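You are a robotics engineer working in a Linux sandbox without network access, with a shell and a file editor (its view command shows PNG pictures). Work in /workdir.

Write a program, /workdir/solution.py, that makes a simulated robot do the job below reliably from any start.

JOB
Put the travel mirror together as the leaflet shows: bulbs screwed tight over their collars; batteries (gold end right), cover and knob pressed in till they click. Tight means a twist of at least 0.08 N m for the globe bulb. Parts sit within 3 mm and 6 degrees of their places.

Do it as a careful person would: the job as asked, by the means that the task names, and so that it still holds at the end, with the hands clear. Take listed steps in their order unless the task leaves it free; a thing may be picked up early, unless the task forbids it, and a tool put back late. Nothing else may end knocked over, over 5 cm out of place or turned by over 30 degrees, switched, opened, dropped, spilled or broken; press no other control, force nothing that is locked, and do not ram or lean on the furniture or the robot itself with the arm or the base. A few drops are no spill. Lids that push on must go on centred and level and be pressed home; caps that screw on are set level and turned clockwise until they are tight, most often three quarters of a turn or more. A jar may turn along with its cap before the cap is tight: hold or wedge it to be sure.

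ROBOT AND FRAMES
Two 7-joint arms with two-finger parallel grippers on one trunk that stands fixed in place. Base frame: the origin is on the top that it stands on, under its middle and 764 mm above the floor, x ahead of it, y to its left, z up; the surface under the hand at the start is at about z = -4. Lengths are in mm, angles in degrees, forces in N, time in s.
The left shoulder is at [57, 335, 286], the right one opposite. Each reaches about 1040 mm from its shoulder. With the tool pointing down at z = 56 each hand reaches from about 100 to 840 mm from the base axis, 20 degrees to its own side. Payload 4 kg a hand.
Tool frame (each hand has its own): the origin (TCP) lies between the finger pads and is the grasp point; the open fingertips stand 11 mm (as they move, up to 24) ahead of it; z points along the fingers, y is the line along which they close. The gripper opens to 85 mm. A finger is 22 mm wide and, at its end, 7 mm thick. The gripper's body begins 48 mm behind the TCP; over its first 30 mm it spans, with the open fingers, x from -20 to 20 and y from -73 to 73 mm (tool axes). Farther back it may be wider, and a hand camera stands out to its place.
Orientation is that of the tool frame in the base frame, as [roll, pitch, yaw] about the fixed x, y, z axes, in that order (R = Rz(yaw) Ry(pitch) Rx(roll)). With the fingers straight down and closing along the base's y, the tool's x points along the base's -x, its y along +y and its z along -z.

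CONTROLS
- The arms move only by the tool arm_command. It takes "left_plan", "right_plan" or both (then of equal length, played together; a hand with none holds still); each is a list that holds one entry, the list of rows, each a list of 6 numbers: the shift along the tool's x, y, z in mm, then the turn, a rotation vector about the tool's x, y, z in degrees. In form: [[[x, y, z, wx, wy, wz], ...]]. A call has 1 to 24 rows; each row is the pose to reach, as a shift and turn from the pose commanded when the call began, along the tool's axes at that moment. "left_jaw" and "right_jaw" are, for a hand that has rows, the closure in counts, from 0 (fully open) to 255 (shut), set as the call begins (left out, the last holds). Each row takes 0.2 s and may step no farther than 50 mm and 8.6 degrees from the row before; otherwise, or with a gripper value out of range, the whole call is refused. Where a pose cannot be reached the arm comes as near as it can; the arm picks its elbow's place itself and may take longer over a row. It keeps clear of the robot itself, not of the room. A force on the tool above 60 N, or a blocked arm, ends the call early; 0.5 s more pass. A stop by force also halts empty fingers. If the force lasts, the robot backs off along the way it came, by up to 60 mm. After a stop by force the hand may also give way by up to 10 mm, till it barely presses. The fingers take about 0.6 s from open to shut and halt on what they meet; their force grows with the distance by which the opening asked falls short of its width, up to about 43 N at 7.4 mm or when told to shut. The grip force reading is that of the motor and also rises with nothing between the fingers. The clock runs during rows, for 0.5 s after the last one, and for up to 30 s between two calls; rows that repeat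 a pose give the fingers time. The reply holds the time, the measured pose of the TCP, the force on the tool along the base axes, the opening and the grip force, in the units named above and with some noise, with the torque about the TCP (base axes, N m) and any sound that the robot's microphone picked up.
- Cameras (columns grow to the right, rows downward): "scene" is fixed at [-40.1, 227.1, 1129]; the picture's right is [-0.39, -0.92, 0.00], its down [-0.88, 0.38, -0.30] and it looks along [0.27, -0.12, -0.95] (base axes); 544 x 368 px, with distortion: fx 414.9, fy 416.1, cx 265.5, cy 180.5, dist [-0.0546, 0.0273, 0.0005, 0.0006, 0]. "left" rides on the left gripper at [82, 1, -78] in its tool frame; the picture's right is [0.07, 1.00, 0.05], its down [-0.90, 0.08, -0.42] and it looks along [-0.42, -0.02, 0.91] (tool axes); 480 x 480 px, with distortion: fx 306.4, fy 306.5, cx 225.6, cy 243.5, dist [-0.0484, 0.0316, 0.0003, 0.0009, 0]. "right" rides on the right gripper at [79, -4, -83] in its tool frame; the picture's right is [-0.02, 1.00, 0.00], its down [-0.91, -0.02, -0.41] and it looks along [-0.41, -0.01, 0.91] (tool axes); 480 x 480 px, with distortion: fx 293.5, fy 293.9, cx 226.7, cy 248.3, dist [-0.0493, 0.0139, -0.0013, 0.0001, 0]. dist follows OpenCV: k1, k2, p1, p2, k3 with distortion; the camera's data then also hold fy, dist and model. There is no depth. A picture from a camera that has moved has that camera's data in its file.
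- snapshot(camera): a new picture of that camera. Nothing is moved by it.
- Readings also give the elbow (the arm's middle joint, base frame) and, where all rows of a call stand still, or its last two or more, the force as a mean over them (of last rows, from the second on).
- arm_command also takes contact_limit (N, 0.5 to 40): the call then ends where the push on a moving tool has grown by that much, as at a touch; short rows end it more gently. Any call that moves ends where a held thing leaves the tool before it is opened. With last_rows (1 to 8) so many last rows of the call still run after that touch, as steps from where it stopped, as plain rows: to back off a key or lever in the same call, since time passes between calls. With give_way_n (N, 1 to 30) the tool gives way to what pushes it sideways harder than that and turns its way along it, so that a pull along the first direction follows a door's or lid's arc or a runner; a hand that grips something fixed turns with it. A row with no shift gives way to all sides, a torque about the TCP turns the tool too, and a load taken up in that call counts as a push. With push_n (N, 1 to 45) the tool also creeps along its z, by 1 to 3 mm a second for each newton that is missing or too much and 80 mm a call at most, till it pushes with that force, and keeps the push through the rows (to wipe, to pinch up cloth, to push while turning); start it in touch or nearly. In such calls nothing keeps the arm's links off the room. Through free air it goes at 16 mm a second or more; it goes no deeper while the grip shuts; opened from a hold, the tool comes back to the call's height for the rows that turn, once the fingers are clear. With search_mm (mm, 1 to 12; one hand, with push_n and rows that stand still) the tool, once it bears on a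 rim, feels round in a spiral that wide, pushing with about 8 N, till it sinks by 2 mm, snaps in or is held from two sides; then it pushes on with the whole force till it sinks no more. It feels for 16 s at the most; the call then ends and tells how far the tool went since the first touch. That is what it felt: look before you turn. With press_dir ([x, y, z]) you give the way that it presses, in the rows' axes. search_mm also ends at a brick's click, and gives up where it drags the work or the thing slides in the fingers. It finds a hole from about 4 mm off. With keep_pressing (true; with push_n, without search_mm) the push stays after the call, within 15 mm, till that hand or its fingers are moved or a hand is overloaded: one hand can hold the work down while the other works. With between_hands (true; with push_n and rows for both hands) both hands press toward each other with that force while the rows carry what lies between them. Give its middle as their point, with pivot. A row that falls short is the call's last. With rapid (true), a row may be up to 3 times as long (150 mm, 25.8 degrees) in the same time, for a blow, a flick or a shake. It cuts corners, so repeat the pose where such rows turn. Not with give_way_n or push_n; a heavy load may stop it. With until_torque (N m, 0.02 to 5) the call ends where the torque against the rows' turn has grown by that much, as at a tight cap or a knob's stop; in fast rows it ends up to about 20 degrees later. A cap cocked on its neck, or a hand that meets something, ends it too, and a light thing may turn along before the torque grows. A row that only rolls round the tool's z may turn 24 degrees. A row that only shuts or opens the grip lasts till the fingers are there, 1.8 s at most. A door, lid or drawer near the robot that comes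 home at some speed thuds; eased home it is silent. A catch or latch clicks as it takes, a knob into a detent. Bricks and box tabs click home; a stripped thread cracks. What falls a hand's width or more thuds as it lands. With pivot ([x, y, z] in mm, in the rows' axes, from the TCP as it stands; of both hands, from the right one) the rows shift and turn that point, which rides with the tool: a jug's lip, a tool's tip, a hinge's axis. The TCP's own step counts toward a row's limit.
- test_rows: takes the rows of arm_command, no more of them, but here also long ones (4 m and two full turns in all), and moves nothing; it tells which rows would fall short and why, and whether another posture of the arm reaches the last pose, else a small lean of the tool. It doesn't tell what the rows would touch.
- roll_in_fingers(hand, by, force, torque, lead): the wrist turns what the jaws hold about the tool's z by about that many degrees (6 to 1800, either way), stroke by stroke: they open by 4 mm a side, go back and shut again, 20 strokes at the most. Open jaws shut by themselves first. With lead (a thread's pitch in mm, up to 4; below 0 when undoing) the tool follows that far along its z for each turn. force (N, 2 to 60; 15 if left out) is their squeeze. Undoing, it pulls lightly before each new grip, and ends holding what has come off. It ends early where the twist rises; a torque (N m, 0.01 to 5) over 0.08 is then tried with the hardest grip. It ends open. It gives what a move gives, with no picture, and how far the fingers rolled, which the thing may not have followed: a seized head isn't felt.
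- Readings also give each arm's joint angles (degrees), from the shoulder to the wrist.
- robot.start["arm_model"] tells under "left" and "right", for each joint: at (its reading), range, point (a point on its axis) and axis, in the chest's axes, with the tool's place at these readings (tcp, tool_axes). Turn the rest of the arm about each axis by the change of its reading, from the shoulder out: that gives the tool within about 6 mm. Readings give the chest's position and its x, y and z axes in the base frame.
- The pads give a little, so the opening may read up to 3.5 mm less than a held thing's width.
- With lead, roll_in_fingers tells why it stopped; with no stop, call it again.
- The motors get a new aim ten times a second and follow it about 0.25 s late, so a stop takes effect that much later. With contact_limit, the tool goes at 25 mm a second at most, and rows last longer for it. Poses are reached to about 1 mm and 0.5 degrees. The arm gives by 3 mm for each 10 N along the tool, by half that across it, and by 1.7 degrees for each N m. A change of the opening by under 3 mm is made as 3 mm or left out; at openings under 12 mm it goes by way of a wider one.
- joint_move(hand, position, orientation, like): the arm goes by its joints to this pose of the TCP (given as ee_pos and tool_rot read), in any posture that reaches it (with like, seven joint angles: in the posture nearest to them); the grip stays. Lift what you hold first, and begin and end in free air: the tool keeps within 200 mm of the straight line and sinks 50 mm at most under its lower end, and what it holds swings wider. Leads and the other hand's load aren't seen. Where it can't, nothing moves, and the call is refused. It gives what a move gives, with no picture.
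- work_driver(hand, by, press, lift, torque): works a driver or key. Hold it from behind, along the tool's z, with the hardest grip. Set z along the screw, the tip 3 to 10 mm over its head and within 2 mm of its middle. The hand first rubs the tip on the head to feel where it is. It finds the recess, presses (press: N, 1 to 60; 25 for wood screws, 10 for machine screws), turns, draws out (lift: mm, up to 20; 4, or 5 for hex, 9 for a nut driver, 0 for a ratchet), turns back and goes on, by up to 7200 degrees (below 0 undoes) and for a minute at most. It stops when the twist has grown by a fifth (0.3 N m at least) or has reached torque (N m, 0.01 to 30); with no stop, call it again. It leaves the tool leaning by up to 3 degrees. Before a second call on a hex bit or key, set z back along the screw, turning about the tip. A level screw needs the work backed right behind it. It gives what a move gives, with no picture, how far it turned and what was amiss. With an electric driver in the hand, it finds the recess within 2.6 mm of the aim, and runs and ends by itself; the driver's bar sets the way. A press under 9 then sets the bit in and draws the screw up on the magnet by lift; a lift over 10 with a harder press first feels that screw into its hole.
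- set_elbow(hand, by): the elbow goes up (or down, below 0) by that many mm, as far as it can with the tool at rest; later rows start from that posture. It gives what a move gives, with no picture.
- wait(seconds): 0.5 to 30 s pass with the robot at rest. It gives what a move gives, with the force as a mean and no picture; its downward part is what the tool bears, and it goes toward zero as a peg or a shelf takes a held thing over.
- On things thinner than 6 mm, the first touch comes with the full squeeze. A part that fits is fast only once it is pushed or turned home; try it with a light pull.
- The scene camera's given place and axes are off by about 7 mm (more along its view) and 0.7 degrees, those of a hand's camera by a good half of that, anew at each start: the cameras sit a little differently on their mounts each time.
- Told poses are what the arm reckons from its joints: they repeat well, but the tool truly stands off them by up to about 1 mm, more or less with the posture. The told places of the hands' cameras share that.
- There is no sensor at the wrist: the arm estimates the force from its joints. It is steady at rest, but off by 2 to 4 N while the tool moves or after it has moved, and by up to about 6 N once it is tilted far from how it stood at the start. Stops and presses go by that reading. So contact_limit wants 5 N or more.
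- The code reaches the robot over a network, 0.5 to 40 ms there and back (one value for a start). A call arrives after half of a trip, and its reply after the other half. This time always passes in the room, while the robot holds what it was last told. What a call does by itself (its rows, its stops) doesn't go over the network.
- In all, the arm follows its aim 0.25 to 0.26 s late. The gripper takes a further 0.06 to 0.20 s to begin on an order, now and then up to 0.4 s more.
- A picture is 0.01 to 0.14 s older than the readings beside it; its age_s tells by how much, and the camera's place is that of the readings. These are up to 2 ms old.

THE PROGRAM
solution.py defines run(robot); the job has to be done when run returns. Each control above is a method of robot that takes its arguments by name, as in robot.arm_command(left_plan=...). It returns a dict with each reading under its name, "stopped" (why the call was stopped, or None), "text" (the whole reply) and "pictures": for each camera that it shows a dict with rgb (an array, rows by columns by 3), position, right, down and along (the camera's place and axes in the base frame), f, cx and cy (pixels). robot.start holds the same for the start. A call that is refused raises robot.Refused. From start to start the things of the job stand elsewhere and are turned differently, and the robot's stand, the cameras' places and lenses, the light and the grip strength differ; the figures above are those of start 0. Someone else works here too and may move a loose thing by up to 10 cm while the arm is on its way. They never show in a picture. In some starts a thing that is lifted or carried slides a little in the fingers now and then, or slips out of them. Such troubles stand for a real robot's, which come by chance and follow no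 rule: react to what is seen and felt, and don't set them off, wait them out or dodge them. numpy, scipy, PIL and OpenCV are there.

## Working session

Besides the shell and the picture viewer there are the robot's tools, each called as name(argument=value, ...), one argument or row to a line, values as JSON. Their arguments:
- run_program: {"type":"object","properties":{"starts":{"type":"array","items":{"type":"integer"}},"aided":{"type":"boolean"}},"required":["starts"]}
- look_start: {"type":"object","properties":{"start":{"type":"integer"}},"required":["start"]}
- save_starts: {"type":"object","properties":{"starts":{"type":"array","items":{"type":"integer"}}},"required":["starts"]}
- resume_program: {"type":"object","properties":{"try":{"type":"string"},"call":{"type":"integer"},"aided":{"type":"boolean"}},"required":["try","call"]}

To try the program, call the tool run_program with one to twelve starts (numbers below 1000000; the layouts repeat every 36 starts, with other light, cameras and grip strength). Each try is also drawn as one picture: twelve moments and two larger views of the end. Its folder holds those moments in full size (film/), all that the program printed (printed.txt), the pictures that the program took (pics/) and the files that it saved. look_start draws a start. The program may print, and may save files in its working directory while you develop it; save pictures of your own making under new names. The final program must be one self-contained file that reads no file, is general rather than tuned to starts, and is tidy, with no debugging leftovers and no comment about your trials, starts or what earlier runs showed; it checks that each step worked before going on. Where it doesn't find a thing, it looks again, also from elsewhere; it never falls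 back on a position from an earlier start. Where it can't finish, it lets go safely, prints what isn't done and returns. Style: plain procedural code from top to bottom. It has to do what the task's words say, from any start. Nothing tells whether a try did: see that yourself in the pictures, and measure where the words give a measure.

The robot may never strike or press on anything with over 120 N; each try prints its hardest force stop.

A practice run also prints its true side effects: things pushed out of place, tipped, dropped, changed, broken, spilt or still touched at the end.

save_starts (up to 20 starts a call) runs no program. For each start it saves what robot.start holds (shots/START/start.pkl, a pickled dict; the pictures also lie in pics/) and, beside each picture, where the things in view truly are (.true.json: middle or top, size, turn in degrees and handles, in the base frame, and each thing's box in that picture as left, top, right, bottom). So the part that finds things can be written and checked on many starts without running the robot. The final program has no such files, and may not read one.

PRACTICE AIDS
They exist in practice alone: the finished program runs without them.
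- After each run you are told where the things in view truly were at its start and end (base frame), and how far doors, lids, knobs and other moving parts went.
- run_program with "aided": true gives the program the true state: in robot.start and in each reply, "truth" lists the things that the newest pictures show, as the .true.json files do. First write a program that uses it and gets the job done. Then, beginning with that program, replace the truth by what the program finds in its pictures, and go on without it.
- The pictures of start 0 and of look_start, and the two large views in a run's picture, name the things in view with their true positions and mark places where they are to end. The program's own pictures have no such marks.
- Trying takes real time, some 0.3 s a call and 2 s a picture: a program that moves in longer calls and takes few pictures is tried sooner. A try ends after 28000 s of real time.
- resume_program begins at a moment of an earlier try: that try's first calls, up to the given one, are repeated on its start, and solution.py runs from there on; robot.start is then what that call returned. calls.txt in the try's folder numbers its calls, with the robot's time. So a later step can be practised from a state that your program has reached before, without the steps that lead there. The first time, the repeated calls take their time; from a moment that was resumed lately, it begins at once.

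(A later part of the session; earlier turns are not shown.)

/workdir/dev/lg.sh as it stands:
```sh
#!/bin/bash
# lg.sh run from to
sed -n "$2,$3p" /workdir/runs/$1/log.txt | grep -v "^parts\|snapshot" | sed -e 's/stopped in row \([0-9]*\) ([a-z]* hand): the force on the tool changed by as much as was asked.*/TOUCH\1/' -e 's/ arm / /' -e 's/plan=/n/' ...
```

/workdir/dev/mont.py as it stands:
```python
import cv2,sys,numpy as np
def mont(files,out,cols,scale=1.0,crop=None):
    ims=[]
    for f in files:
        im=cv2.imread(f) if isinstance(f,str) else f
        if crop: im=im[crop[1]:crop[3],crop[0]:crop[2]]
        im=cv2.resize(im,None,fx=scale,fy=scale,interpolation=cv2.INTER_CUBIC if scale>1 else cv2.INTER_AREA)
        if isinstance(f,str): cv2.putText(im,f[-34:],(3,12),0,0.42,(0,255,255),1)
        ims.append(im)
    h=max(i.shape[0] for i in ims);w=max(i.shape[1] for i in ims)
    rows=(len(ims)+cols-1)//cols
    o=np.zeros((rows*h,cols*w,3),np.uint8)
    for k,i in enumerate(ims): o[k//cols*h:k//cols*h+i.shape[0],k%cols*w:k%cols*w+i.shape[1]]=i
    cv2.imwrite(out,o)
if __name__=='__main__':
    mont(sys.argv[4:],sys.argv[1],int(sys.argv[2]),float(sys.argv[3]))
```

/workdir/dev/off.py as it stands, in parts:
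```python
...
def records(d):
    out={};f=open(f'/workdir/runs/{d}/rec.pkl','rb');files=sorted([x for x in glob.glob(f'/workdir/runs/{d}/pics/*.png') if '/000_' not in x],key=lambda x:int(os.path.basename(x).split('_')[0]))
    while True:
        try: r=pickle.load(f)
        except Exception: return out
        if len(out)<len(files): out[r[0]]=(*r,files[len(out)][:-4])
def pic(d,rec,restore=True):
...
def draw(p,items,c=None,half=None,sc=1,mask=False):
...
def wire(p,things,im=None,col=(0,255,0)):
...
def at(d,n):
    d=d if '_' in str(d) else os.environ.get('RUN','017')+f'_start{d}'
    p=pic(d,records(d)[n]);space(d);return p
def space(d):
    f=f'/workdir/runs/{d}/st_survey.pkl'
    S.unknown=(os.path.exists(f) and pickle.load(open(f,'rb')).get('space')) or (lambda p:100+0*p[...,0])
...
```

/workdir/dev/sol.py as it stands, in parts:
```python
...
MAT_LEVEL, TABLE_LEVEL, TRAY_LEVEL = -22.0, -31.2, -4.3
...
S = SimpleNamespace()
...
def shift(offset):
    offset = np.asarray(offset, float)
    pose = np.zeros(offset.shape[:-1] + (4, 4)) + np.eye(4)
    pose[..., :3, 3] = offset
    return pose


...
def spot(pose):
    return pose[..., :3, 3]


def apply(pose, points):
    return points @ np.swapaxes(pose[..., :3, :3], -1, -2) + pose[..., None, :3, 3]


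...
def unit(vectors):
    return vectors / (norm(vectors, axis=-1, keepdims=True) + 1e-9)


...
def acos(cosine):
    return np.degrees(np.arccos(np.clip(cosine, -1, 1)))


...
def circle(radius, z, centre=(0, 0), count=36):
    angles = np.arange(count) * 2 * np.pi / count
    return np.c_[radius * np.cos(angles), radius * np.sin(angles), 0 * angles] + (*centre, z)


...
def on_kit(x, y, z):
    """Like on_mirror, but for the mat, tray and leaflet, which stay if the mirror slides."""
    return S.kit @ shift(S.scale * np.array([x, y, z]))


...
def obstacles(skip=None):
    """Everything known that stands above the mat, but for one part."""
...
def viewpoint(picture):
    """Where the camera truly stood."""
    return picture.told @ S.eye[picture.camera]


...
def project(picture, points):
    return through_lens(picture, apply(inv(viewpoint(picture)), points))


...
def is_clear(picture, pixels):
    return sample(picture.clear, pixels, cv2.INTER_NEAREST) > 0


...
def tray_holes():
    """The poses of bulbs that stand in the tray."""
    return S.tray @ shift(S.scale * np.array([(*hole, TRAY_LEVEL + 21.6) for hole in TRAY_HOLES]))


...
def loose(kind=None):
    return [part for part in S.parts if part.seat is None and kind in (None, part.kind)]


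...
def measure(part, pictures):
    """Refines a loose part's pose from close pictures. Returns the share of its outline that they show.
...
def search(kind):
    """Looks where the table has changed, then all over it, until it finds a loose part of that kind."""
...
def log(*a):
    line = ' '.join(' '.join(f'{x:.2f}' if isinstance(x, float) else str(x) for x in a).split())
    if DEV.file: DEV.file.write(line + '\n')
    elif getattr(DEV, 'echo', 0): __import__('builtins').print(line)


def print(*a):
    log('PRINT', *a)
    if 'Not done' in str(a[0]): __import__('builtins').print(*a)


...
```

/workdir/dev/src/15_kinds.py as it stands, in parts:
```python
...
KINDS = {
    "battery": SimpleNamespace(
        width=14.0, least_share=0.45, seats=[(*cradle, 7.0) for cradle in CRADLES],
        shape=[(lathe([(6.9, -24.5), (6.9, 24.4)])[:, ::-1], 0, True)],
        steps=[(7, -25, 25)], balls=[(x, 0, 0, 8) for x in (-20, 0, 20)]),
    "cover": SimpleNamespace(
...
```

View /workdir/v/a.png

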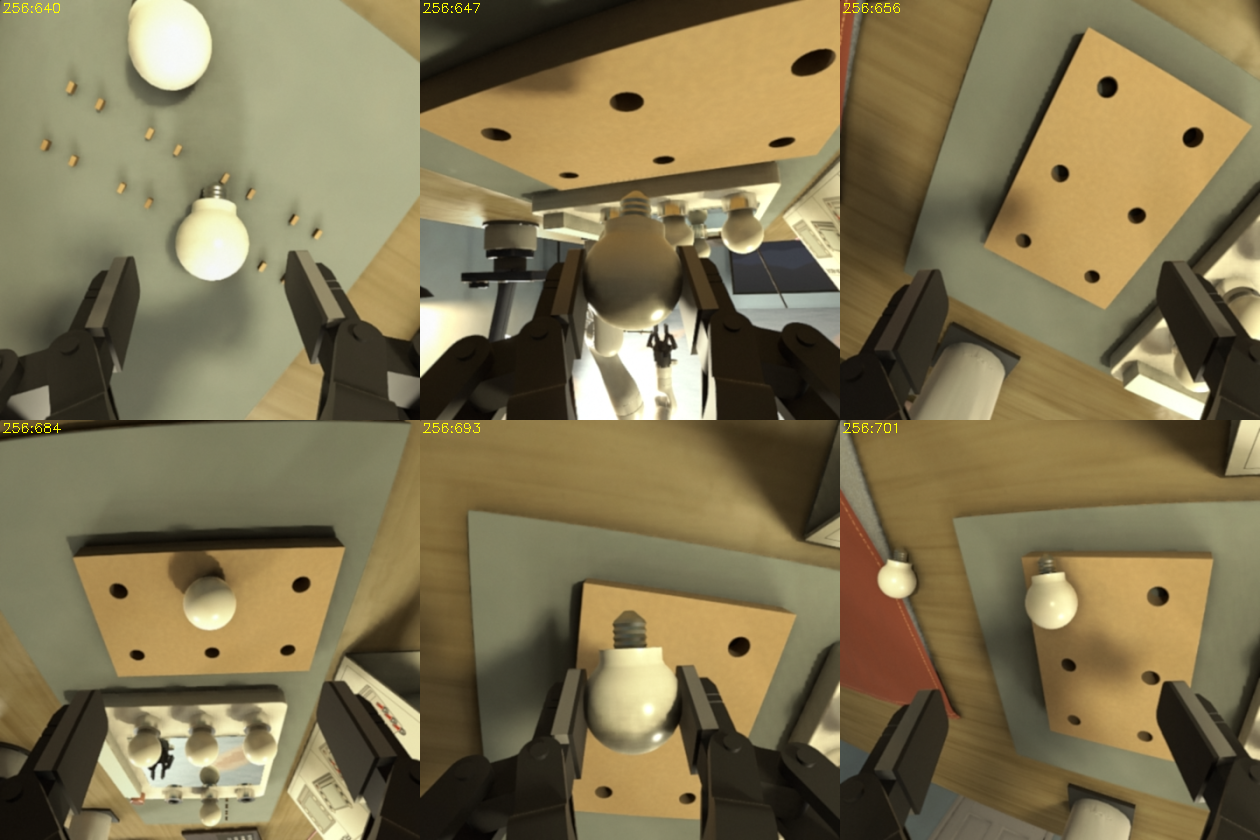

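```bash
cd /workdir; cat > dev/t71.py <<'E'
import glob,re,sys,collections,numpy as np
num=lambda s:[float(x) for x in re.findall(r'-?\d+\.?\d*',s)]
n=0;good=0
for d in sorted(sum([glob.glob('/workdir/runs/'+a+'*') for a in sys.argv[1:]],[])):
    B=open(d+'/log.txt').read().split('===== ')
    for i,b in enumerate(B):
        m=re.search(r'plan bulb tray (\w+) .* lean (\S+) .*\[(.*)\]',b)
        if not m: continue
        place=np.array(num(m[3]));ov=[num(x) for x in re.findall(r'over place \[(.*)\]',b)]
        if not ov: continue
        tilt=num(re.findall(r'measured bulb \[.*?\] (\S+)',b)[-1])[0]
        out='?'
        for c in B[i+1:]:
            if c.startswith('bulb') and np.linalg.norm(np.array(num(c.split('->')[0]))[:2]-place[:2])<14:
                mm=re.findall(r'measured bulb \[.*?\] (\S+)',c);out=mm[-1] if mm else 'gone';break
        n+=1
        if len(ov)==1 and out=='0.00': good+=1;continue
        pd=re.findall(r'pres=\[(.*?)\]',b)
        print(d[-12:],re.findall(r'#(\d+) snapshot',b)[-2:],'tilt',tilt,'lean',m[2],pd,ov,'->',out)
print(n,good)
E
python3 dev/t71.py 026 027 028 029 | cut -c1-200
```

```text
026_start219 ['500', '506'] tilt 66.0 lean 30.00 ['0.6, 0.0, 0.8'] [[-0.7, -0.54, 14.23], [-1.73, -2.9, 1.79]] -> 0.00
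026_start222 ['644', '651'] tilt 66.0 lean 15.00 [] [[0.97, 1.28, 1.88]] -> 66.00
026_start222 ['663', '669'] tilt 66.0 lean 42.00 [] [[0.18, 0.26, -0.56]] -> 66.00
027_start220 ['647', '654'] tilt 90.0 lean 30.00 ['0.9, -0.0, 0.5'] [[0.93, -0.49, 11.14], [0.39, 0.27, -0.89]] -> 0.00
027_start229 ['492', '499'] tilt 66.0 lean 52.00 ['0.2, -0.3, 0.9'] [[0.29, -0.54, 11.36], [1.05, -1.94, 1.0]] -> 0.00
027_start234 ['407', '413'] tilt 94.0 lean 42.00 ['-0.8, 0.0, 0.6'] [[-0.34, -0.26, 13.82], [-0.22, -3.21, 1.66]] -> 0.00
027_start237 ['657', '664'] tilt 66.0 lean 42.00 [] [[0.86, 0.54, 0.81]] -> 66.00
027_start237 ['678', '684'] tilt 66.0 lean 52.00 [] [[-0.48, 0.5, -1.49]] -> 90.00
027_start237 ['694', '700'] tilt 90.0 lean 30.00 ['0.9, -0.0, 0.5'] [[0.17, 0.33, 13.65], [3.54, 7.41, 2.55]] -> 0.00
028_start243 ['369', '375'] tilt 66.0 lean 12.00 ['-0.8, -0.3, 0.6'] [[0.38, 0.47, 12.11], [-0.0, -0.45, 1.18]] -> 0.00
029_start246 ['386', '393'] tilt 92.0 lean 30.00 ['-0.9, 0.0, 0.5'] [[-0.15, 0.17, 15.76], [-1.58, 3.45, 3.85]] -> 0.00
029_start255 ['564', '570'] tilt 66.0 lean 15.00 ['0.8, 0.0, 0.6'] [[-0.24, -0.94, 14.51], [1.25, -3.31, 2.33]] -> 0.00
029_start256 ['640', '647'] tilt 66.0 lean 15.00 ['0.8, -0.0, 0.6'] [[0.27, 0.85, 14.6], [-1.32, 3.03, 4.22]] -> gone
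029_start256 ['670', '677'] tilt 66.0 lean 15.00 [] [[0.54, 0.02, 0.06]] -> 66.00
029_start256 ['687', '693'] tilt 66.0 lean 60.00 [] [[0.71, -0.67, -1.12]] -> 78.00
029_start256 ['710', '716'] tilt 78.0 lean 30.00 ['0.7, 0.0, 0.7'] [[-0.03, -0.63, 12.26], [0.16, -2.42, 1.22]] -> 61.10
029_start256 ['734', '740'] tilt 61.1 lean 52.00 [] [[0.4, -0.91, 0.45]] -> 66.00
029_start256 ['753', '759'] tilt 66.0 lean 15.00 ['0.8, -0.0, 0.6'] [[0.3, 0.17, 12.39], [0.21, -0.29, 1.36]] -> 61.10
029_start256 ['771', '777'] tilt 61.1 lean 52.00 [] [[-0.32, -0.66, -0.09]] -> 90.00
029_start256 ['792', '798'] tilt 90.0 lean 30.00 ['-0.9, -0.0, 0.5'] [[0.75, -0.23, 13.66], [0.79, -5.53, 1.9]] -> gone
029_start256 ['825', '831'] tilt 66.0 lean 30.00 [] [[0.07, 0.03, 0.62]] -> 61.10
029_start256 ['841', '847'] tilt 61.1 lean 52.00 [] [[0.57, 0.04, 0.74]] -> 66.00
029_start256 ['857', '863'] tilt 66.0 lean 15.00 [] [[-0.25, -1.12, 1.14]] -> 61.10
029_start256 ['873', '879'] tilt 61.1 lean 60.00 [] [[0.25, 0.59, 0.16]] -> 79.08
029_start256 ['897', '904'] tilt 79.08 lean 15.00 ['-0.9, 0.0, 0.4'] [[1.03, -0.76, 11.3], [-0.74, -1.7, 0.97]] -> 61.10
029_start256 ['922', '928'] tilt 61.1 lean 42.00 [] [[0.14, 0.78, -0.32]] -> 66.00
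029_start256 ['938', '944'] tilt 66.0 lean 15.00 ['0.8, -0.0, 0.6'] [[-0.44, -0.37, 12.41], [-1.62, -0.43, 2.44]] -> 61.10
029_start256 ['956', '962'] tilt 61.1 lean 60.00 [] [[-0.97, -0.06, 0.5]] -> 79.08
029_start256 ['979', '985'] tilt 79.08 lean 15.00 ['-0.9, -0.0, 0.4'] [[1.16, -0.58, 12.4], [0.2, -2.07, 0.74]] -> 61.10
029_start256 ['1002', '1008'] tilt 61.1 lean 52.00 [] [[-0.73, 0.72, 0.49]] -> 66.00
029_start256 ['1083', '1090'] tilt 66.0 lean 15.00 [] [[-0.19, 0.01, 0.25]] -> 66.00
029_start256 ['1101', '1107'] tilt 66.0 lean 52.00 [] [[-0.07, 1.08, -1.13]] -> 66.00
029_start256 ['1120', '1126'] tilt 66.0 lean 15.00 ['0.8, -0.0, 0.6'] [[0.43, -0.33, 14.46], [-0.4, -3.09, 2.27]] -> gone
214 181
```

```bash
cd /workdir/dev; export OMP_NUM_THREADS=1; sed -n '/^def views_of/,/^def hidden/p' src/50_mirror.py; grep -n -B1 -A6 '"bulb":' src/15_kinds.py; sed -n '974,986p' ../runs/029_start256/log.txt | cut -c1-150; cat > /tmp/a.py <<'E'
from off import *
ims=[]
for d,ns in (('029_start256',[684]),('029_start256',[728,731]),('026_start222',[658]),('027_start237',[671])):
    R=records(d);ns=[min(k for k in R if k>=n) for n in ns];ps=[at(d,n) for n in ns]
    b=min(loose('bulb'),key=lambda q:norm(project(ps[0],spot(q.pose)[None])[0]-[230,180]))
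    measure(b,ps);print(d,ns,b.pose[:3,2].round(2),[acos(unit(spot(viewpoint(p)-b.pose))[2]).round() for p in ps],(b.pose-tray_holes()[0])[2,3])
    for p in ps:
        for pose in (None,b.pose,shift(spot(b.pose))):
            ims.append(draw(p,[(KINDS['bulb'].shape,pose)] if pose is not None else [],project(p,spot(b.pose)[None])[0],55,2))
cv2.imwrite('../v/a.png',np.vstack([np.hstack(ims[i::3]) for i in range(3)]))
E
PYTHONPATH=.:$PYTHONPATH python3 /tmp/a.py
```

```text
def views_of(hand, point, span):
    """Tool poses from which the hand's camera has the point in its clear part, and their costs."""
    leans = np.r_[np.eye(4)[None], turn(circle(1, 0, count=8), [18, 34, 50]).reshape(-1, 4, 4)]
    rolls = turn(Z, np.arange(0, 360, 30))
    cameras = combined(shift(point), leans, rolls, shift(Z * span) @ DOWN @ turn(X, -9))
    tools = cameras @ inv(S.mount[hand])
    slant = acos((cameras[:, 2, 3] - point[2]) / span)
    cost = pose_cost(hand, tools, FULL_OPENING) + slant / 8
    middles, radii = robot_balls(hand, tools, FULL_OPENING)
    cost[(np.minimum(distance(middles, obstacles()), S.unknown(middles)) - radii).min(1) < 25] = np.inf
    return tools, cost + 20 * hidden(np.broadcast_to(point, (len(tools), 3)), spot(cameras))


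def hidden(points, eyes):
28-        steps=[(17, -8, 8)], balls=[(0, 0, 0, 17)]),
29:    "bulb": SimpleNamespace(
30-        width=40.0, least_share=0.62, seats=[(*socket, 37.2) for socket in SOCKETS],
31-        shape=[(lathe(GLOBE), 1, True), (lathe([(12.5, -22), (12.5, -15.6)]), 1, True),
32-               (lathe([(3, -36), (5.8, -33), (5.8, -22)]), 0, True)],
33-        steps=[(20, -10, 10), (17, -16, 16), (12.5, -22, 20), (6, -36, -22)],
34-        balls=[(0, 0, 0, 20), (0, 0, -28, 9)]),
35-}
===== bulb [365.37 357.66 43.06] -> [126. 99. 37.2]
#724 t1156 arm r plan=24 p [676.9, -264.8, 338.8] F [2 0 2] Tz 0.06 op 47.2/0 j [ 1 31 12 66 -33 72 -57]
#725 t1162 arm r plan=24 p [189.7, -765.2, 338.4] F [ 2 -1 2] Tz 0.06 op 47.2/0 j [-53 20 31 79 -12 83 5]
#726 t1163 arm r plan=4 p [136.1, -763.5, 343.2] F [2 0 2] Tz -0.11 op 47.2/0 j [-58 19 33 80 -10 85 10]
#727 t1164 arm r plan=1 p [136.4, -763.5, 344.5] F [1 0 1] Tz -0.15 op 47.2/0 j [-58 19 33 79 -10 85 10]
#729 t1168 arm l plan=17,jaw=0 p [363.9, 388.9, 167.7] F [-2 0 2] Tz -0.21 op 85.2/0 j [ -8 16 18 119 -20 55 -51]
#730 t1169 arm l plan=1 p [366.2, 391.1, 166.3] F [0 0 2] Tz 0.01 op 85.2/0 j [ -8 17 18 119 -20 55 -51]
#731 snapshot left
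parts bul[365,358] bul[435,565]
tray [-0.01 -0.39 -0.01 -0.12 0.14] [1.]
direction 66.00 61.10 1.09
measured bulb [364.17 361.91 43.29] 61.10 [0.96]
plan bulb tray left cost 3.60 lean 52.00 w 39.74 [441.6 287.83 41.83]
029_start256 [684] [-0.16  0.9   0.41] [np.float64(35.0)] 1.2848579208724047
029_start256 [731, 731] [-0.  0.  1.] [np.float64(34.0), np.float64(34.0)] 1.5486921644369218
026_start222 [659] [0.59 0.7  0.41] [np.float64(35.0)] 2.6801166521759754
027_start237 [671] [-0.28  0.87  0.41] [np.float64(49.0)] 1.9962031744685973
```

View /workdir/v/a.png

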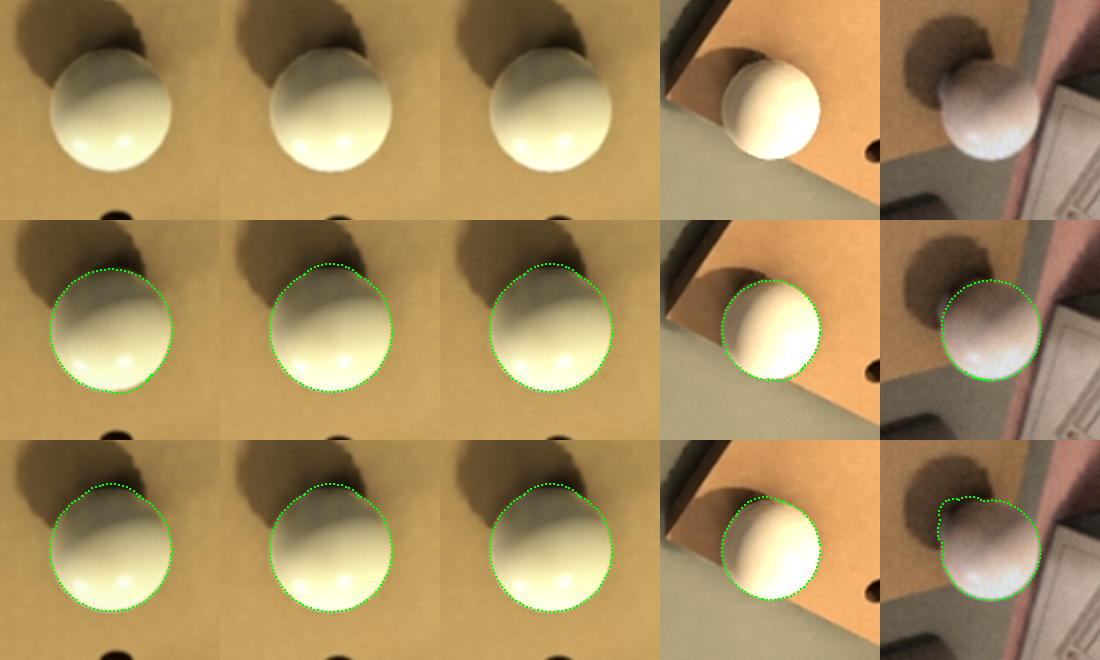

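```bash
cd /workdir/dev; export OMP_NUM_THREADS=1; cat > /tmp/a.py <<'E'
from off import *
ims=[]
for d,P,n0 in (('029_start256',[665,195,23.],1130),('028_start240',[623,115,13.],600)):
    R=records(d);space(d);P=np.array(P);c=[]
    for n,r in R.items():
        if r[1]=='scene' or n<n0: continue
        p=pic(d,r)
        if not is_clear(p,project(p,P[None]))[0]: continue
        e=apply(inv(S.kit),spot(viewpoint(p))[None])[0]
        c.append((e[1]-0.58*e[2],n,e.round(),p))
    c.sort(key=lambda x:-x[0]);print(apply(inv(S.kit),P[None]))
    for _,n,e,p in c[:3]:
        print(d,n,e);im=wire(p,obstacles()[11:14]);cv2.circle(im,project(p,P[None])[0].astype(int),22,(0,0,255),1);ims.append(cv2.resize(im,(430,430)))
cv2.imwrite('../v/a.png',np.vstack([np.hstack(ims[:3]),np.hstack(ims[3:])]))
E
PYTHONPATH=.:$PYTHONPATH python3 /tmp/a.py
```

```text
[[-142.09  341.09   -1.65]]
029_start256 1199 [-133.  152.  302.]
029_start256 1391 [-723. -377.  253.]
[[-192.12  304.29  -10.9 ]]
028_start240 949 [-369.  364.  289.]
028_start240 1033 [-264.  255.  190.]
028_start240 796 [-263.  255.  191.]Traceback (most recent call last):
  File "/tmp/a.py", line 14, in <module>
    cv2.imwrite('../v/a.png',np.vstack([np.hstack(ims[:3]),np.hstack(ims[3:])]))
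                             ~~~~~~~~~^^^^^^^^^^^^^^^^^^^^^^^^^^^^^^^^^^^^^^^^^
    return _nx.concatenate(arrs, 0, dtype=dtype, casting=casting)
           ~~~~~~~~~~~~~~~^^^^^^^^^^^^^^^^^^^^^^^^^^^^^^^^^^^^^^^
ValueError: all the input array dimensions except for the concatenation axis must match exactly, but along dimension 1, the array at index 0 has size 1290 and the array at index 1 has size 860
```

View /workdir/v/a.png

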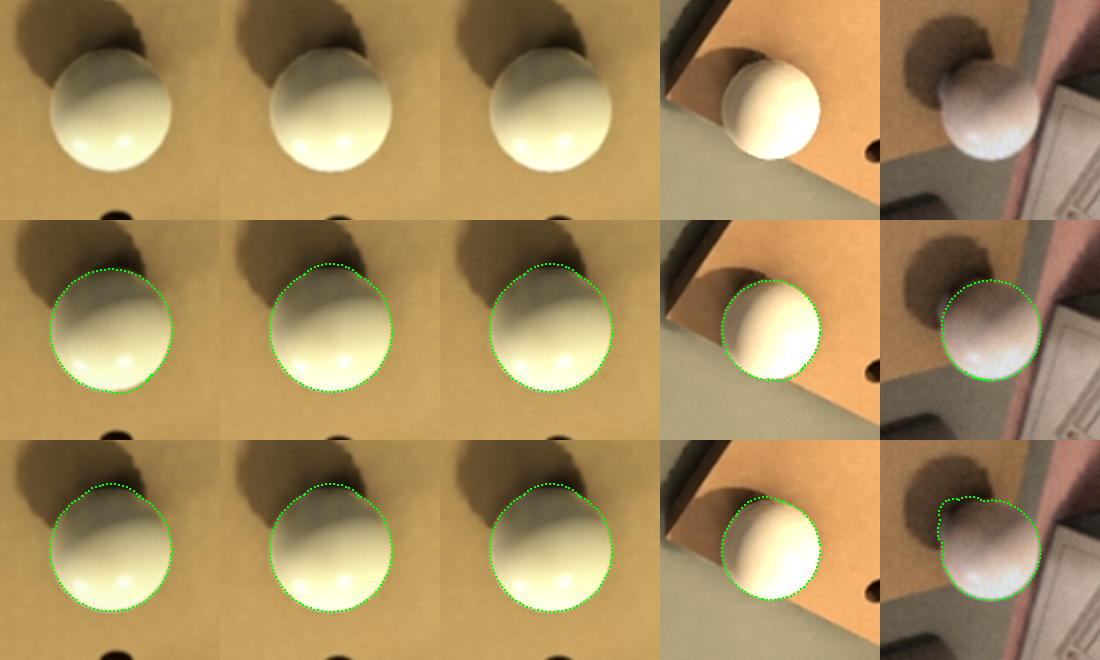

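```bash
cd /workdir/dev; export OMP_NUM_THREADS=1; cat > /tmp/a.py <<'E'
from off import *
ims=[]
for d,P,n in (('028_start240',[623,115,13.],949),('028_start240',[623,115,13.],1033)):
    p=at(d,n);im=wire(p,obstacles()[11:14]);cv2.circle(im,project(p,np.array(P)[None])[0].astype(int),22,(0,0,255),1);ims.append(cv2.resize(im,(560,560)))
cv2.imwrite('../v/a.png',np.hstack(ims))
E
PYTHONPATH=.:$PYTHONPATH python3 /tmp/a.py && echo ok
```

```text
ok
```

View /workdir/v/a.png

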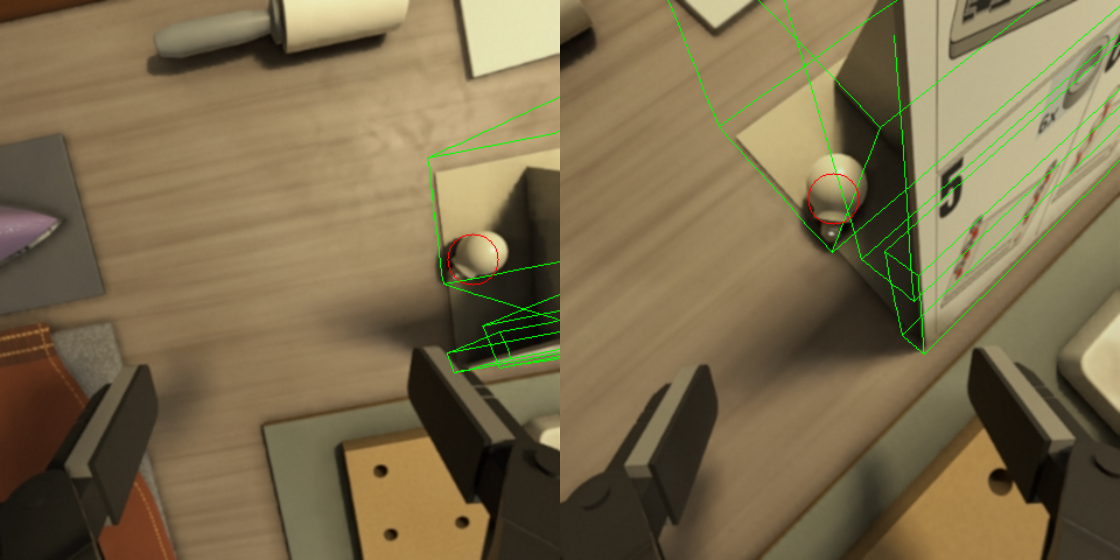

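```bash
cd /workdir/dev; export OMP_NUM_THREADS=1; cat > /tmp/a.py <<'E'
from off import *
from scipy.optimize import least_squares
a=at('028_start240',949);b=at('028_start240',1033);print(S.scale)
L=on_kit(0,0,TABLE_LEVEL)
for nm,u,v in (('gusset',(527,168),(275,88)),('plate',(435,172),(176,133)),('globe',(483,254),(276,183))):
    r=least_squares(lambda x:np.r_[project(a,apply(L,x[None]))[0]-np.array(u)*480/560,project(b,apply(L,x[None]))[0]-np.array(v)*480/560],[-150,350,0.]);print(nm,r.x,r.fun)
for nm,v in (('gusset edge',(300,30)),('gusset edge',(318,0))):
    r=least_squares(lambda x:project(b,apply(L,np.r_[-128,x][None]))[0]-np.array(v)*480/560,[350,0.]);print(nm,r.x)
cv2.imwrite('../v/a.png',np.hstack([draw(a,[],np.array([400,190]),[80,130],2.5),draw(b,[],np.array([230,130]),[110,130],2.5)]))
E
PYTHONPATH=.:$PYTHONPATH python3 /tmp/a.py && echo ok
```

```text
0.9613658889654373
gusset [-123.32  374.91   -1.49] [-2.29  0.82  1.25 -1.91]
plate [-207.22  387.99    3.1 ] [ 0.81 -0.51 -0.32  0.74]
globe [-187.58  308.99   28.15] [ 0.29 -0.19 -0.1   0.25]
gusset edge [359.72  59.98]
gusset edge [352.32  82.39]
ok
```

View /workdir/v/a.png

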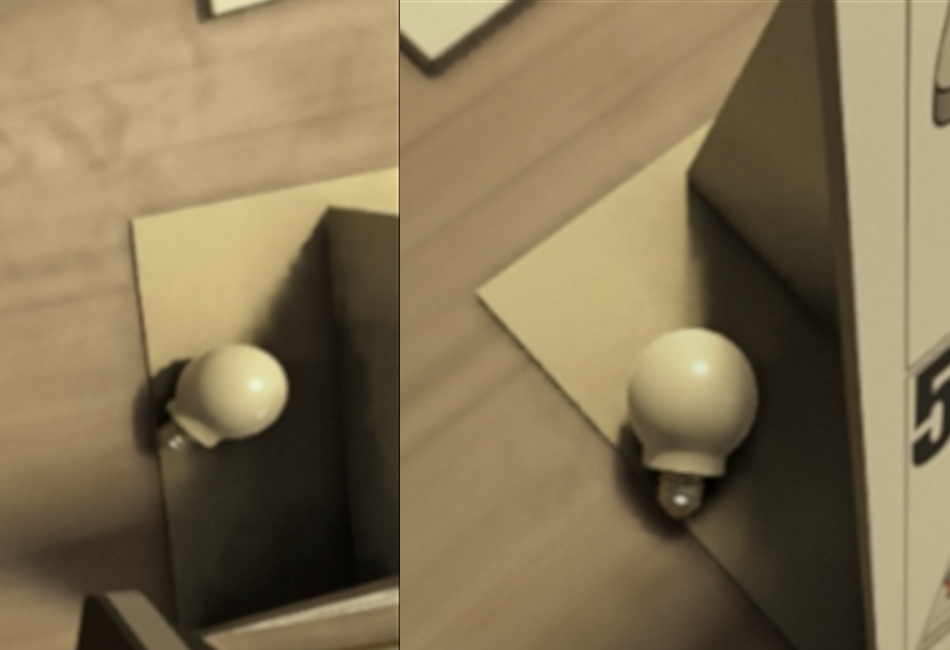

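```bash
cd /workdir; f(){ echo "## $1"; dev/lg.sh $1 $2 $3 150 | grep -v "^#.*jaw=0\|^direction\| n1 p\| n3 p\|^follow" | sed -E 's/ j \[[^]]*\]//; s/ Tz [-0-9.]*//'; }; f 029_start254 322 349; f 029_start254 386 401; f 029_start255 508 540; f 029_start257 480 505; f 029_start253 306 320
```

```text
## 029_start254
in seat collar [-0.08 0.46 -0.13] [0.92]
===== collar [ 282.16 -223.55 12.86] -> [126. 99. 8.]
measured collar [ 281.87 -223.9 15.92] 0.00 [0.94]
plan collar seat left cost 4.98 lean 0.00 w 33.52 [445.74 -87.62 38.19]
#245 t412 l n22,jaw=88 p [281.9, -224.0, 78.6] F [0 0 1] op 56.4/0
last look [ 0.23 -0.18 -0.01] 0.00 [0.94 0.77]
#247 t414 l n2,cont=9,jaw=124 p [282.3, -223.8, 33.7] F [1 0 2] op 44.4/0
#248 t415 l n2,jaw=255 p [282.6, -223.8, 34.2] F [ 1 -1 2] op 32.8/45
#249 t417 l n1,cont=12 p [282.0, -224.3, 54.4] F [ 0 -2 0] op 32.8/46
#251 t421 l n18 p [446.3, -87.6, 111.6] F [ 0 -1 0] op 32.8/46
in hand [-0.16 -0. 18.29] moved [-1.13 -0.03 0.07] [ 0. -0.01 -0. ] 0.95 1
#254 t424 l n1,cont=9 p [447.9, -86.9, 71.5] F [0 0 2] op 32.8/46 TOUCH1
over place [ 0.52 -0.93 15.06]
#255 t441 l n2,push=9,sear=4,pres=[0.0, -0.0, 1.0] p [448.0, -87.1, 71.2] F [2 1 8] op 32.8/46 the left tool went 
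over place [-0.68 -1.07 14.65]
PRINT Trouble: the collar does not go over its socket
## 029_start254
===== collar [ 203.75 -277.12 16.41] -> [126. -37. 8.]
measured collar [ 204.72 -277.34 15.92] 0.00 [0.8]
free fit -0.91 0.35 [0.83 0.71] flat [0.83 0.7 ]
measured collar [ 204.46 -277.31 15.92] 0.00 [0.83 0.7 ]
plan collar seat left cost 6.40 lean 6.00 w 33.52 [314.77 -62.3 37.75]
#290 t483 l n17,jaw=88 p [206.6, -277.3, 78.8] F [0 1 2] op 56.0/0
last look [-0.02 0.07 -0. ] 0.00 [0.83 0.68 0.87]
#292 t485 l n2,cont=9,jaw=124 p [207.1, -277.2, 34.0] F [0 1 2] op 44.0/0
#293 t486 l n2,jaw=255 p [207.1, -277.3, 34.1] F [0 1 2] op 0.0/38
PRINT Trouble: the fingers did not close on the collar's sides
## 029_start255
#370 t564 l n4 p [136.8, 763.8, 343.5] F [ 1 0 -1] op 42.8/0
free fit -4.64 17.45 [0.52 0.64] flat [0.47 0.63]
measured collar [ 436.19 -341.25 13.64] 0.00 [0.47 0.63]
plan collar seat right cost 3.56 lean 0.00 w 33.55 [375.16 173.09 35.62]
#381 t585 r n21,jaw=88 p [435.9, -341.3, 77.1] F [-1 -1 0] op 56.3/0
last look [ 0.1 -0.47 -0. ] -0.00 [0.5 0.59 0.31]
#383 t588 r n2,cont=9,jaw=124 p [436.9, -340.8, 41.4] F [-1 -1 1] op 43.2/0 TOUCH2
PRINT Trouble: the fingers met something on their way to the collar
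#384 t589 r n2,jaw=98 p [436.8, -341.9, 41.6] F [ 0 -1 0] op 52.4/0
===== collar [ 436.29 -341.72 13.64] -> [-126. 31. 8.]
free fit -5.11 19.23 [0.51 0.57] flat [0.38 0.57]
measured collar [ 436.56 -341.73 13.64] 0.00 [0.38 0.57]
plan collar seat right cost 3.56 lean 0.00 w 33.55 [375.16 173.09 35.62]
#393 t602 r n10,jaw=88 p [435.5, -341.8, 76.3] F [-1 -1 0] op 56.3/0
last look [ 0.13 -0.5 -0. ] -0.00 [0.39 0.52 0.3 ]
#395 t604 r n2,cont=9,jaw=124 p [436.8, -342.2, 41.1] F [-2 -1 1] op 44.5/0 TOUCH2
PRINT Trouble: the fingers met something on their way to the collar
## 029_start257
in seat collar [ 0.05 -0.49 0.05] [0.93]
===== collar [ 303.18 -228.36 15.89] -> [-126. 31. 8.]
measured collar [ 302.21 -228.06 16.2 ] 0.00 [0.96]
plan collar seat left cost 4.79 lean 0.00 w 33.52 [329.26 257.08 37.33]
#355 t587 l n15,jaw=88 p [302.7, -227.4, 79.6] F [2 0 0] op 56.0/0
last look [ 0.03 -0.39 -0. ] 0.00 [0.95 0.89]
#357 t589 l n2,cont=9,jaw=124 p [302.6, -227.4, 33.8] F [1 1 3] op 44.1/0
#358 t591 l n2,jaw=255 p [302.8, -227.6, 34.6] F [1 1 2] op 33.1/42
#359 t592 l n1,cont=12 p [302.3, -227.7, 54.4] F [ 1 0 -1] op 33.1/41
#361 t597 l n19 p [330.1, 258.4, 111.4] F [ 2 -1 1] op 33.1/41
in hand [ 0.68 -0. 18.4 ] moved [-0.14 0.05 0.15] [-0. 0.51 0. ] 1.05 1
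#364 t599 l n1,cont=9 p [330.5, 257.9, 72.1] F [0 0 3] op 33.1/42 TOUCH1
over place [ 1.26 0.01 16.46]
#365 t616 l n2,push=9,sear=4,pres=[-0.0, 0.0, 1.0] p [330.1, 258.6, 71.4] F [-2 1 11] op 33.1/41 the left tool went
over place [ 2.35 1.31 16.96]
PRINT Trouble: the collar does not go over its socket
## 029_start253
measured knob [ 403.95 -276.66 12.9 ] 0.00 [0.77]
free fit -1.15 5.33 [0.76 0.88] flat [0.75 0.76]
measured knob [ 404.19 -276.97 12.9 ] 0.00 [0.75 0.76]
plan knob seat right cost 7.31 lean 6.00 w 23.10 [ 181.32 -151.4 32.69]
#239 t397 r n11,jaw=120 p [406.8, -277.5, 78.3] F [-1 0 0] op 45.1/0
last look [ 0.03 0.12 -0. ] 0.00 [0.78 0.81 0.66]
#241 t400 r n2,cont=9,jaw=156 p [406.4, -277.4, 33.4] F [0 2 1] op 33.1/0
#242 t401 r n2,jaw=255 p [406.5, -277.4, 33.3] F [0 2 1] op 0.0/30
PRINT Trouble: the fingers did not close on the knob's sides
```

```bash
cd /workdir; cat > dev/t72.py <<'E'
import glob,re,sys,collections,numpy as np
num=lambda s:[float(x) for x in re.findall(r'-?\d+\.?\d*',s)]
for a in sys.argv[1:]:
    c=collections.defaultdict(lambda:[0,0,0])
    for d in sorted(glob.glob('/workdir/runs/'+a+'*')):
        for b in open(d+'/log.txt').read().split('===== '):
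            m=re.search(r'plan (\w+) seat',b)
            if m and 'over place' in b:
                c[m[1]][0]+=1;c[m[1]][1]+='sear=' in b;c[m[1]][2]+='Trouble' in b
    print(a,dict(c))
E
python3 dev/t72.py 026 027 028 029; sed -n '455,560p' runs/029_start255/log.txt | grep "snapshot\|=====\|measured\|PRINT" | tr '\n' ' ' | cut -c1-1200; echo;  dev/lg.sh 029_start241 236 250 260
```

```text
026 {'battery': [51, 0, 7], 'cover': [11, 6, 0], 'knob': [11, 0, 0], 'collar': [66, 29, 0], 'bulb': [66, 0, 0]}
027 {'battery': [48, 0, 0], 'cover': [12, 7, 0], 'knob': [18, 7, 6], 'collar': [72, 25, 0], 'bulb': [72, 0, 0]}
028 {'battery': [46, 2, 0], 'cover': [12, 7, 2], 'knob': [10, 0, 0], 'collar': [59, 31, 0], 'bulb': [53, 0, 0]}
029 {'battery': [48, 0, 0], 'cover': [12, 10, 0], 'knob': [12, 1, 0], 'collar': [74, 30, 2], 'bulb': [71, 1, 0]}
#333 snapshot right #336 snapshot right measured collar [ 438.98 -340.28 11.57] 25.08 [0.45 0.76] #339 snapshot right #342 snapshot right PRINT Trouble: the collar is no longer where it was ===== collar [ 220.72 -322.74 4.11] -> [-126. 99. 8.] #349 snapshot left #352 snapshot left measured collar [ 221.47 -322.43 4.56] 0.00 [0.92 0.8 ] #355 snapshot left #362 snapshot left #367 snapshot left ===== collar [ 438.98 -340.28 13.64] -> [-126. 31. 8.] #375 snapshot right #379 snapshot right measured collar [ 436.19 -341.25 13.64] 0.00 [0.47 0.63] #382 snapshot right PRINT Trouble: the fingers met something on their way to the collar ===== collar [ 436.29 -341.72 13.64] -> [-126. 31. 8.] #388 snapshot right #391 snapshot right measured collar [ 436.56 -341.73 13.64] 0.00 [0.38 0.57] #394 snapshot right PRINT Trouble: the fingers met something on their way to the collar ===== collar [ 436.69 -342.23 13.64] -> [-126. 31. 8.] #401 snapshot right #404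 snapshot right measured collar [ 439.81 -339.74 11.93] 19.46 [0.44 0.85] #407 snapshot right 

free fit 0.14 0.63 [0.74 0.88] flat [0.77 0.88]
measured battery [109.65 258.08 10.86] 0.00 [0.77 0.88]
plan battery spot right cost 19.69 lean 30.00 w 13.60 [381.96 254.11 10.76]
#190 t316 l n24 p [208.5, 719.0, 327.3] F [ 1 -2 -2] Tz 0.07 op 85.2/0 j [-43 18 37 84 -11 84 0]
#191 t318 l n4 p [136.8, 762.5, 345.6] F [ 1 -1 -1] Tz 0.00 op 85.2/0 j [-53 19 39 79 -12 85 12]
#193 t324 r n24,jaw=148 p [569.6, -198.2, 191.8] F [-2 -3 -2] Tz -0.22 op 35.3/0 j [ 6 38 -4 75 -9 72 -20]
#194 t328 r n20,jaw=148 p [120.2, 260.0, 140.3] F [0 0 2] Tz -0.01 op 35.3/0 j [ 66 59 -15 50 -14 86 -60] right hand out of reach, approached as far as the arm can: row 18 (row 18: the arm would meet the robot's body; short by 28.0 mm and 0.0 degrees)
PRINT Trouble: the right stopped: out of reach
#195 t330 r n2,jaw=122 p [120.7, 259.9, 140.2] F [0 0 2] Tz -0.07 op 44.4/0 j [ 66 59 -15 50 -14 86 -60]
#196 t331 r n3 p [120.5, 259.9, 171.3] F [-1 1 -2] Tz 0.01 op 44.4/0 j [ 66 58 -15 48 -15 89 -62] right hand out of reach, approached as far as the arm can: row 3 (row 3: the arm would meet the other arm; short by 19.0 mm and 0.0 degrees)
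===== battery [109.65 258.08 10.86] -> [ 58.7 -106. 7. ]
#198 t336 r n24 p [556.3, -420.4, 273.7] F [0 0 0] Tz 0.05 op 44.4/0 j [-12 29 3 74 -6 79 -7]
#199 t341 r n19 p [135.0, -763.4, 345.9] F [-1 -1 0] Tz 0.01 op 44.4/0 j [-61 18 28 79 -9 85 9]
#200 t342 r n1 p [136.6, -762.9, 345.9] F [-2 0 1] Tz -0.02 op 44.4/0 j [-60 18 28 79 -9 85 9]
```

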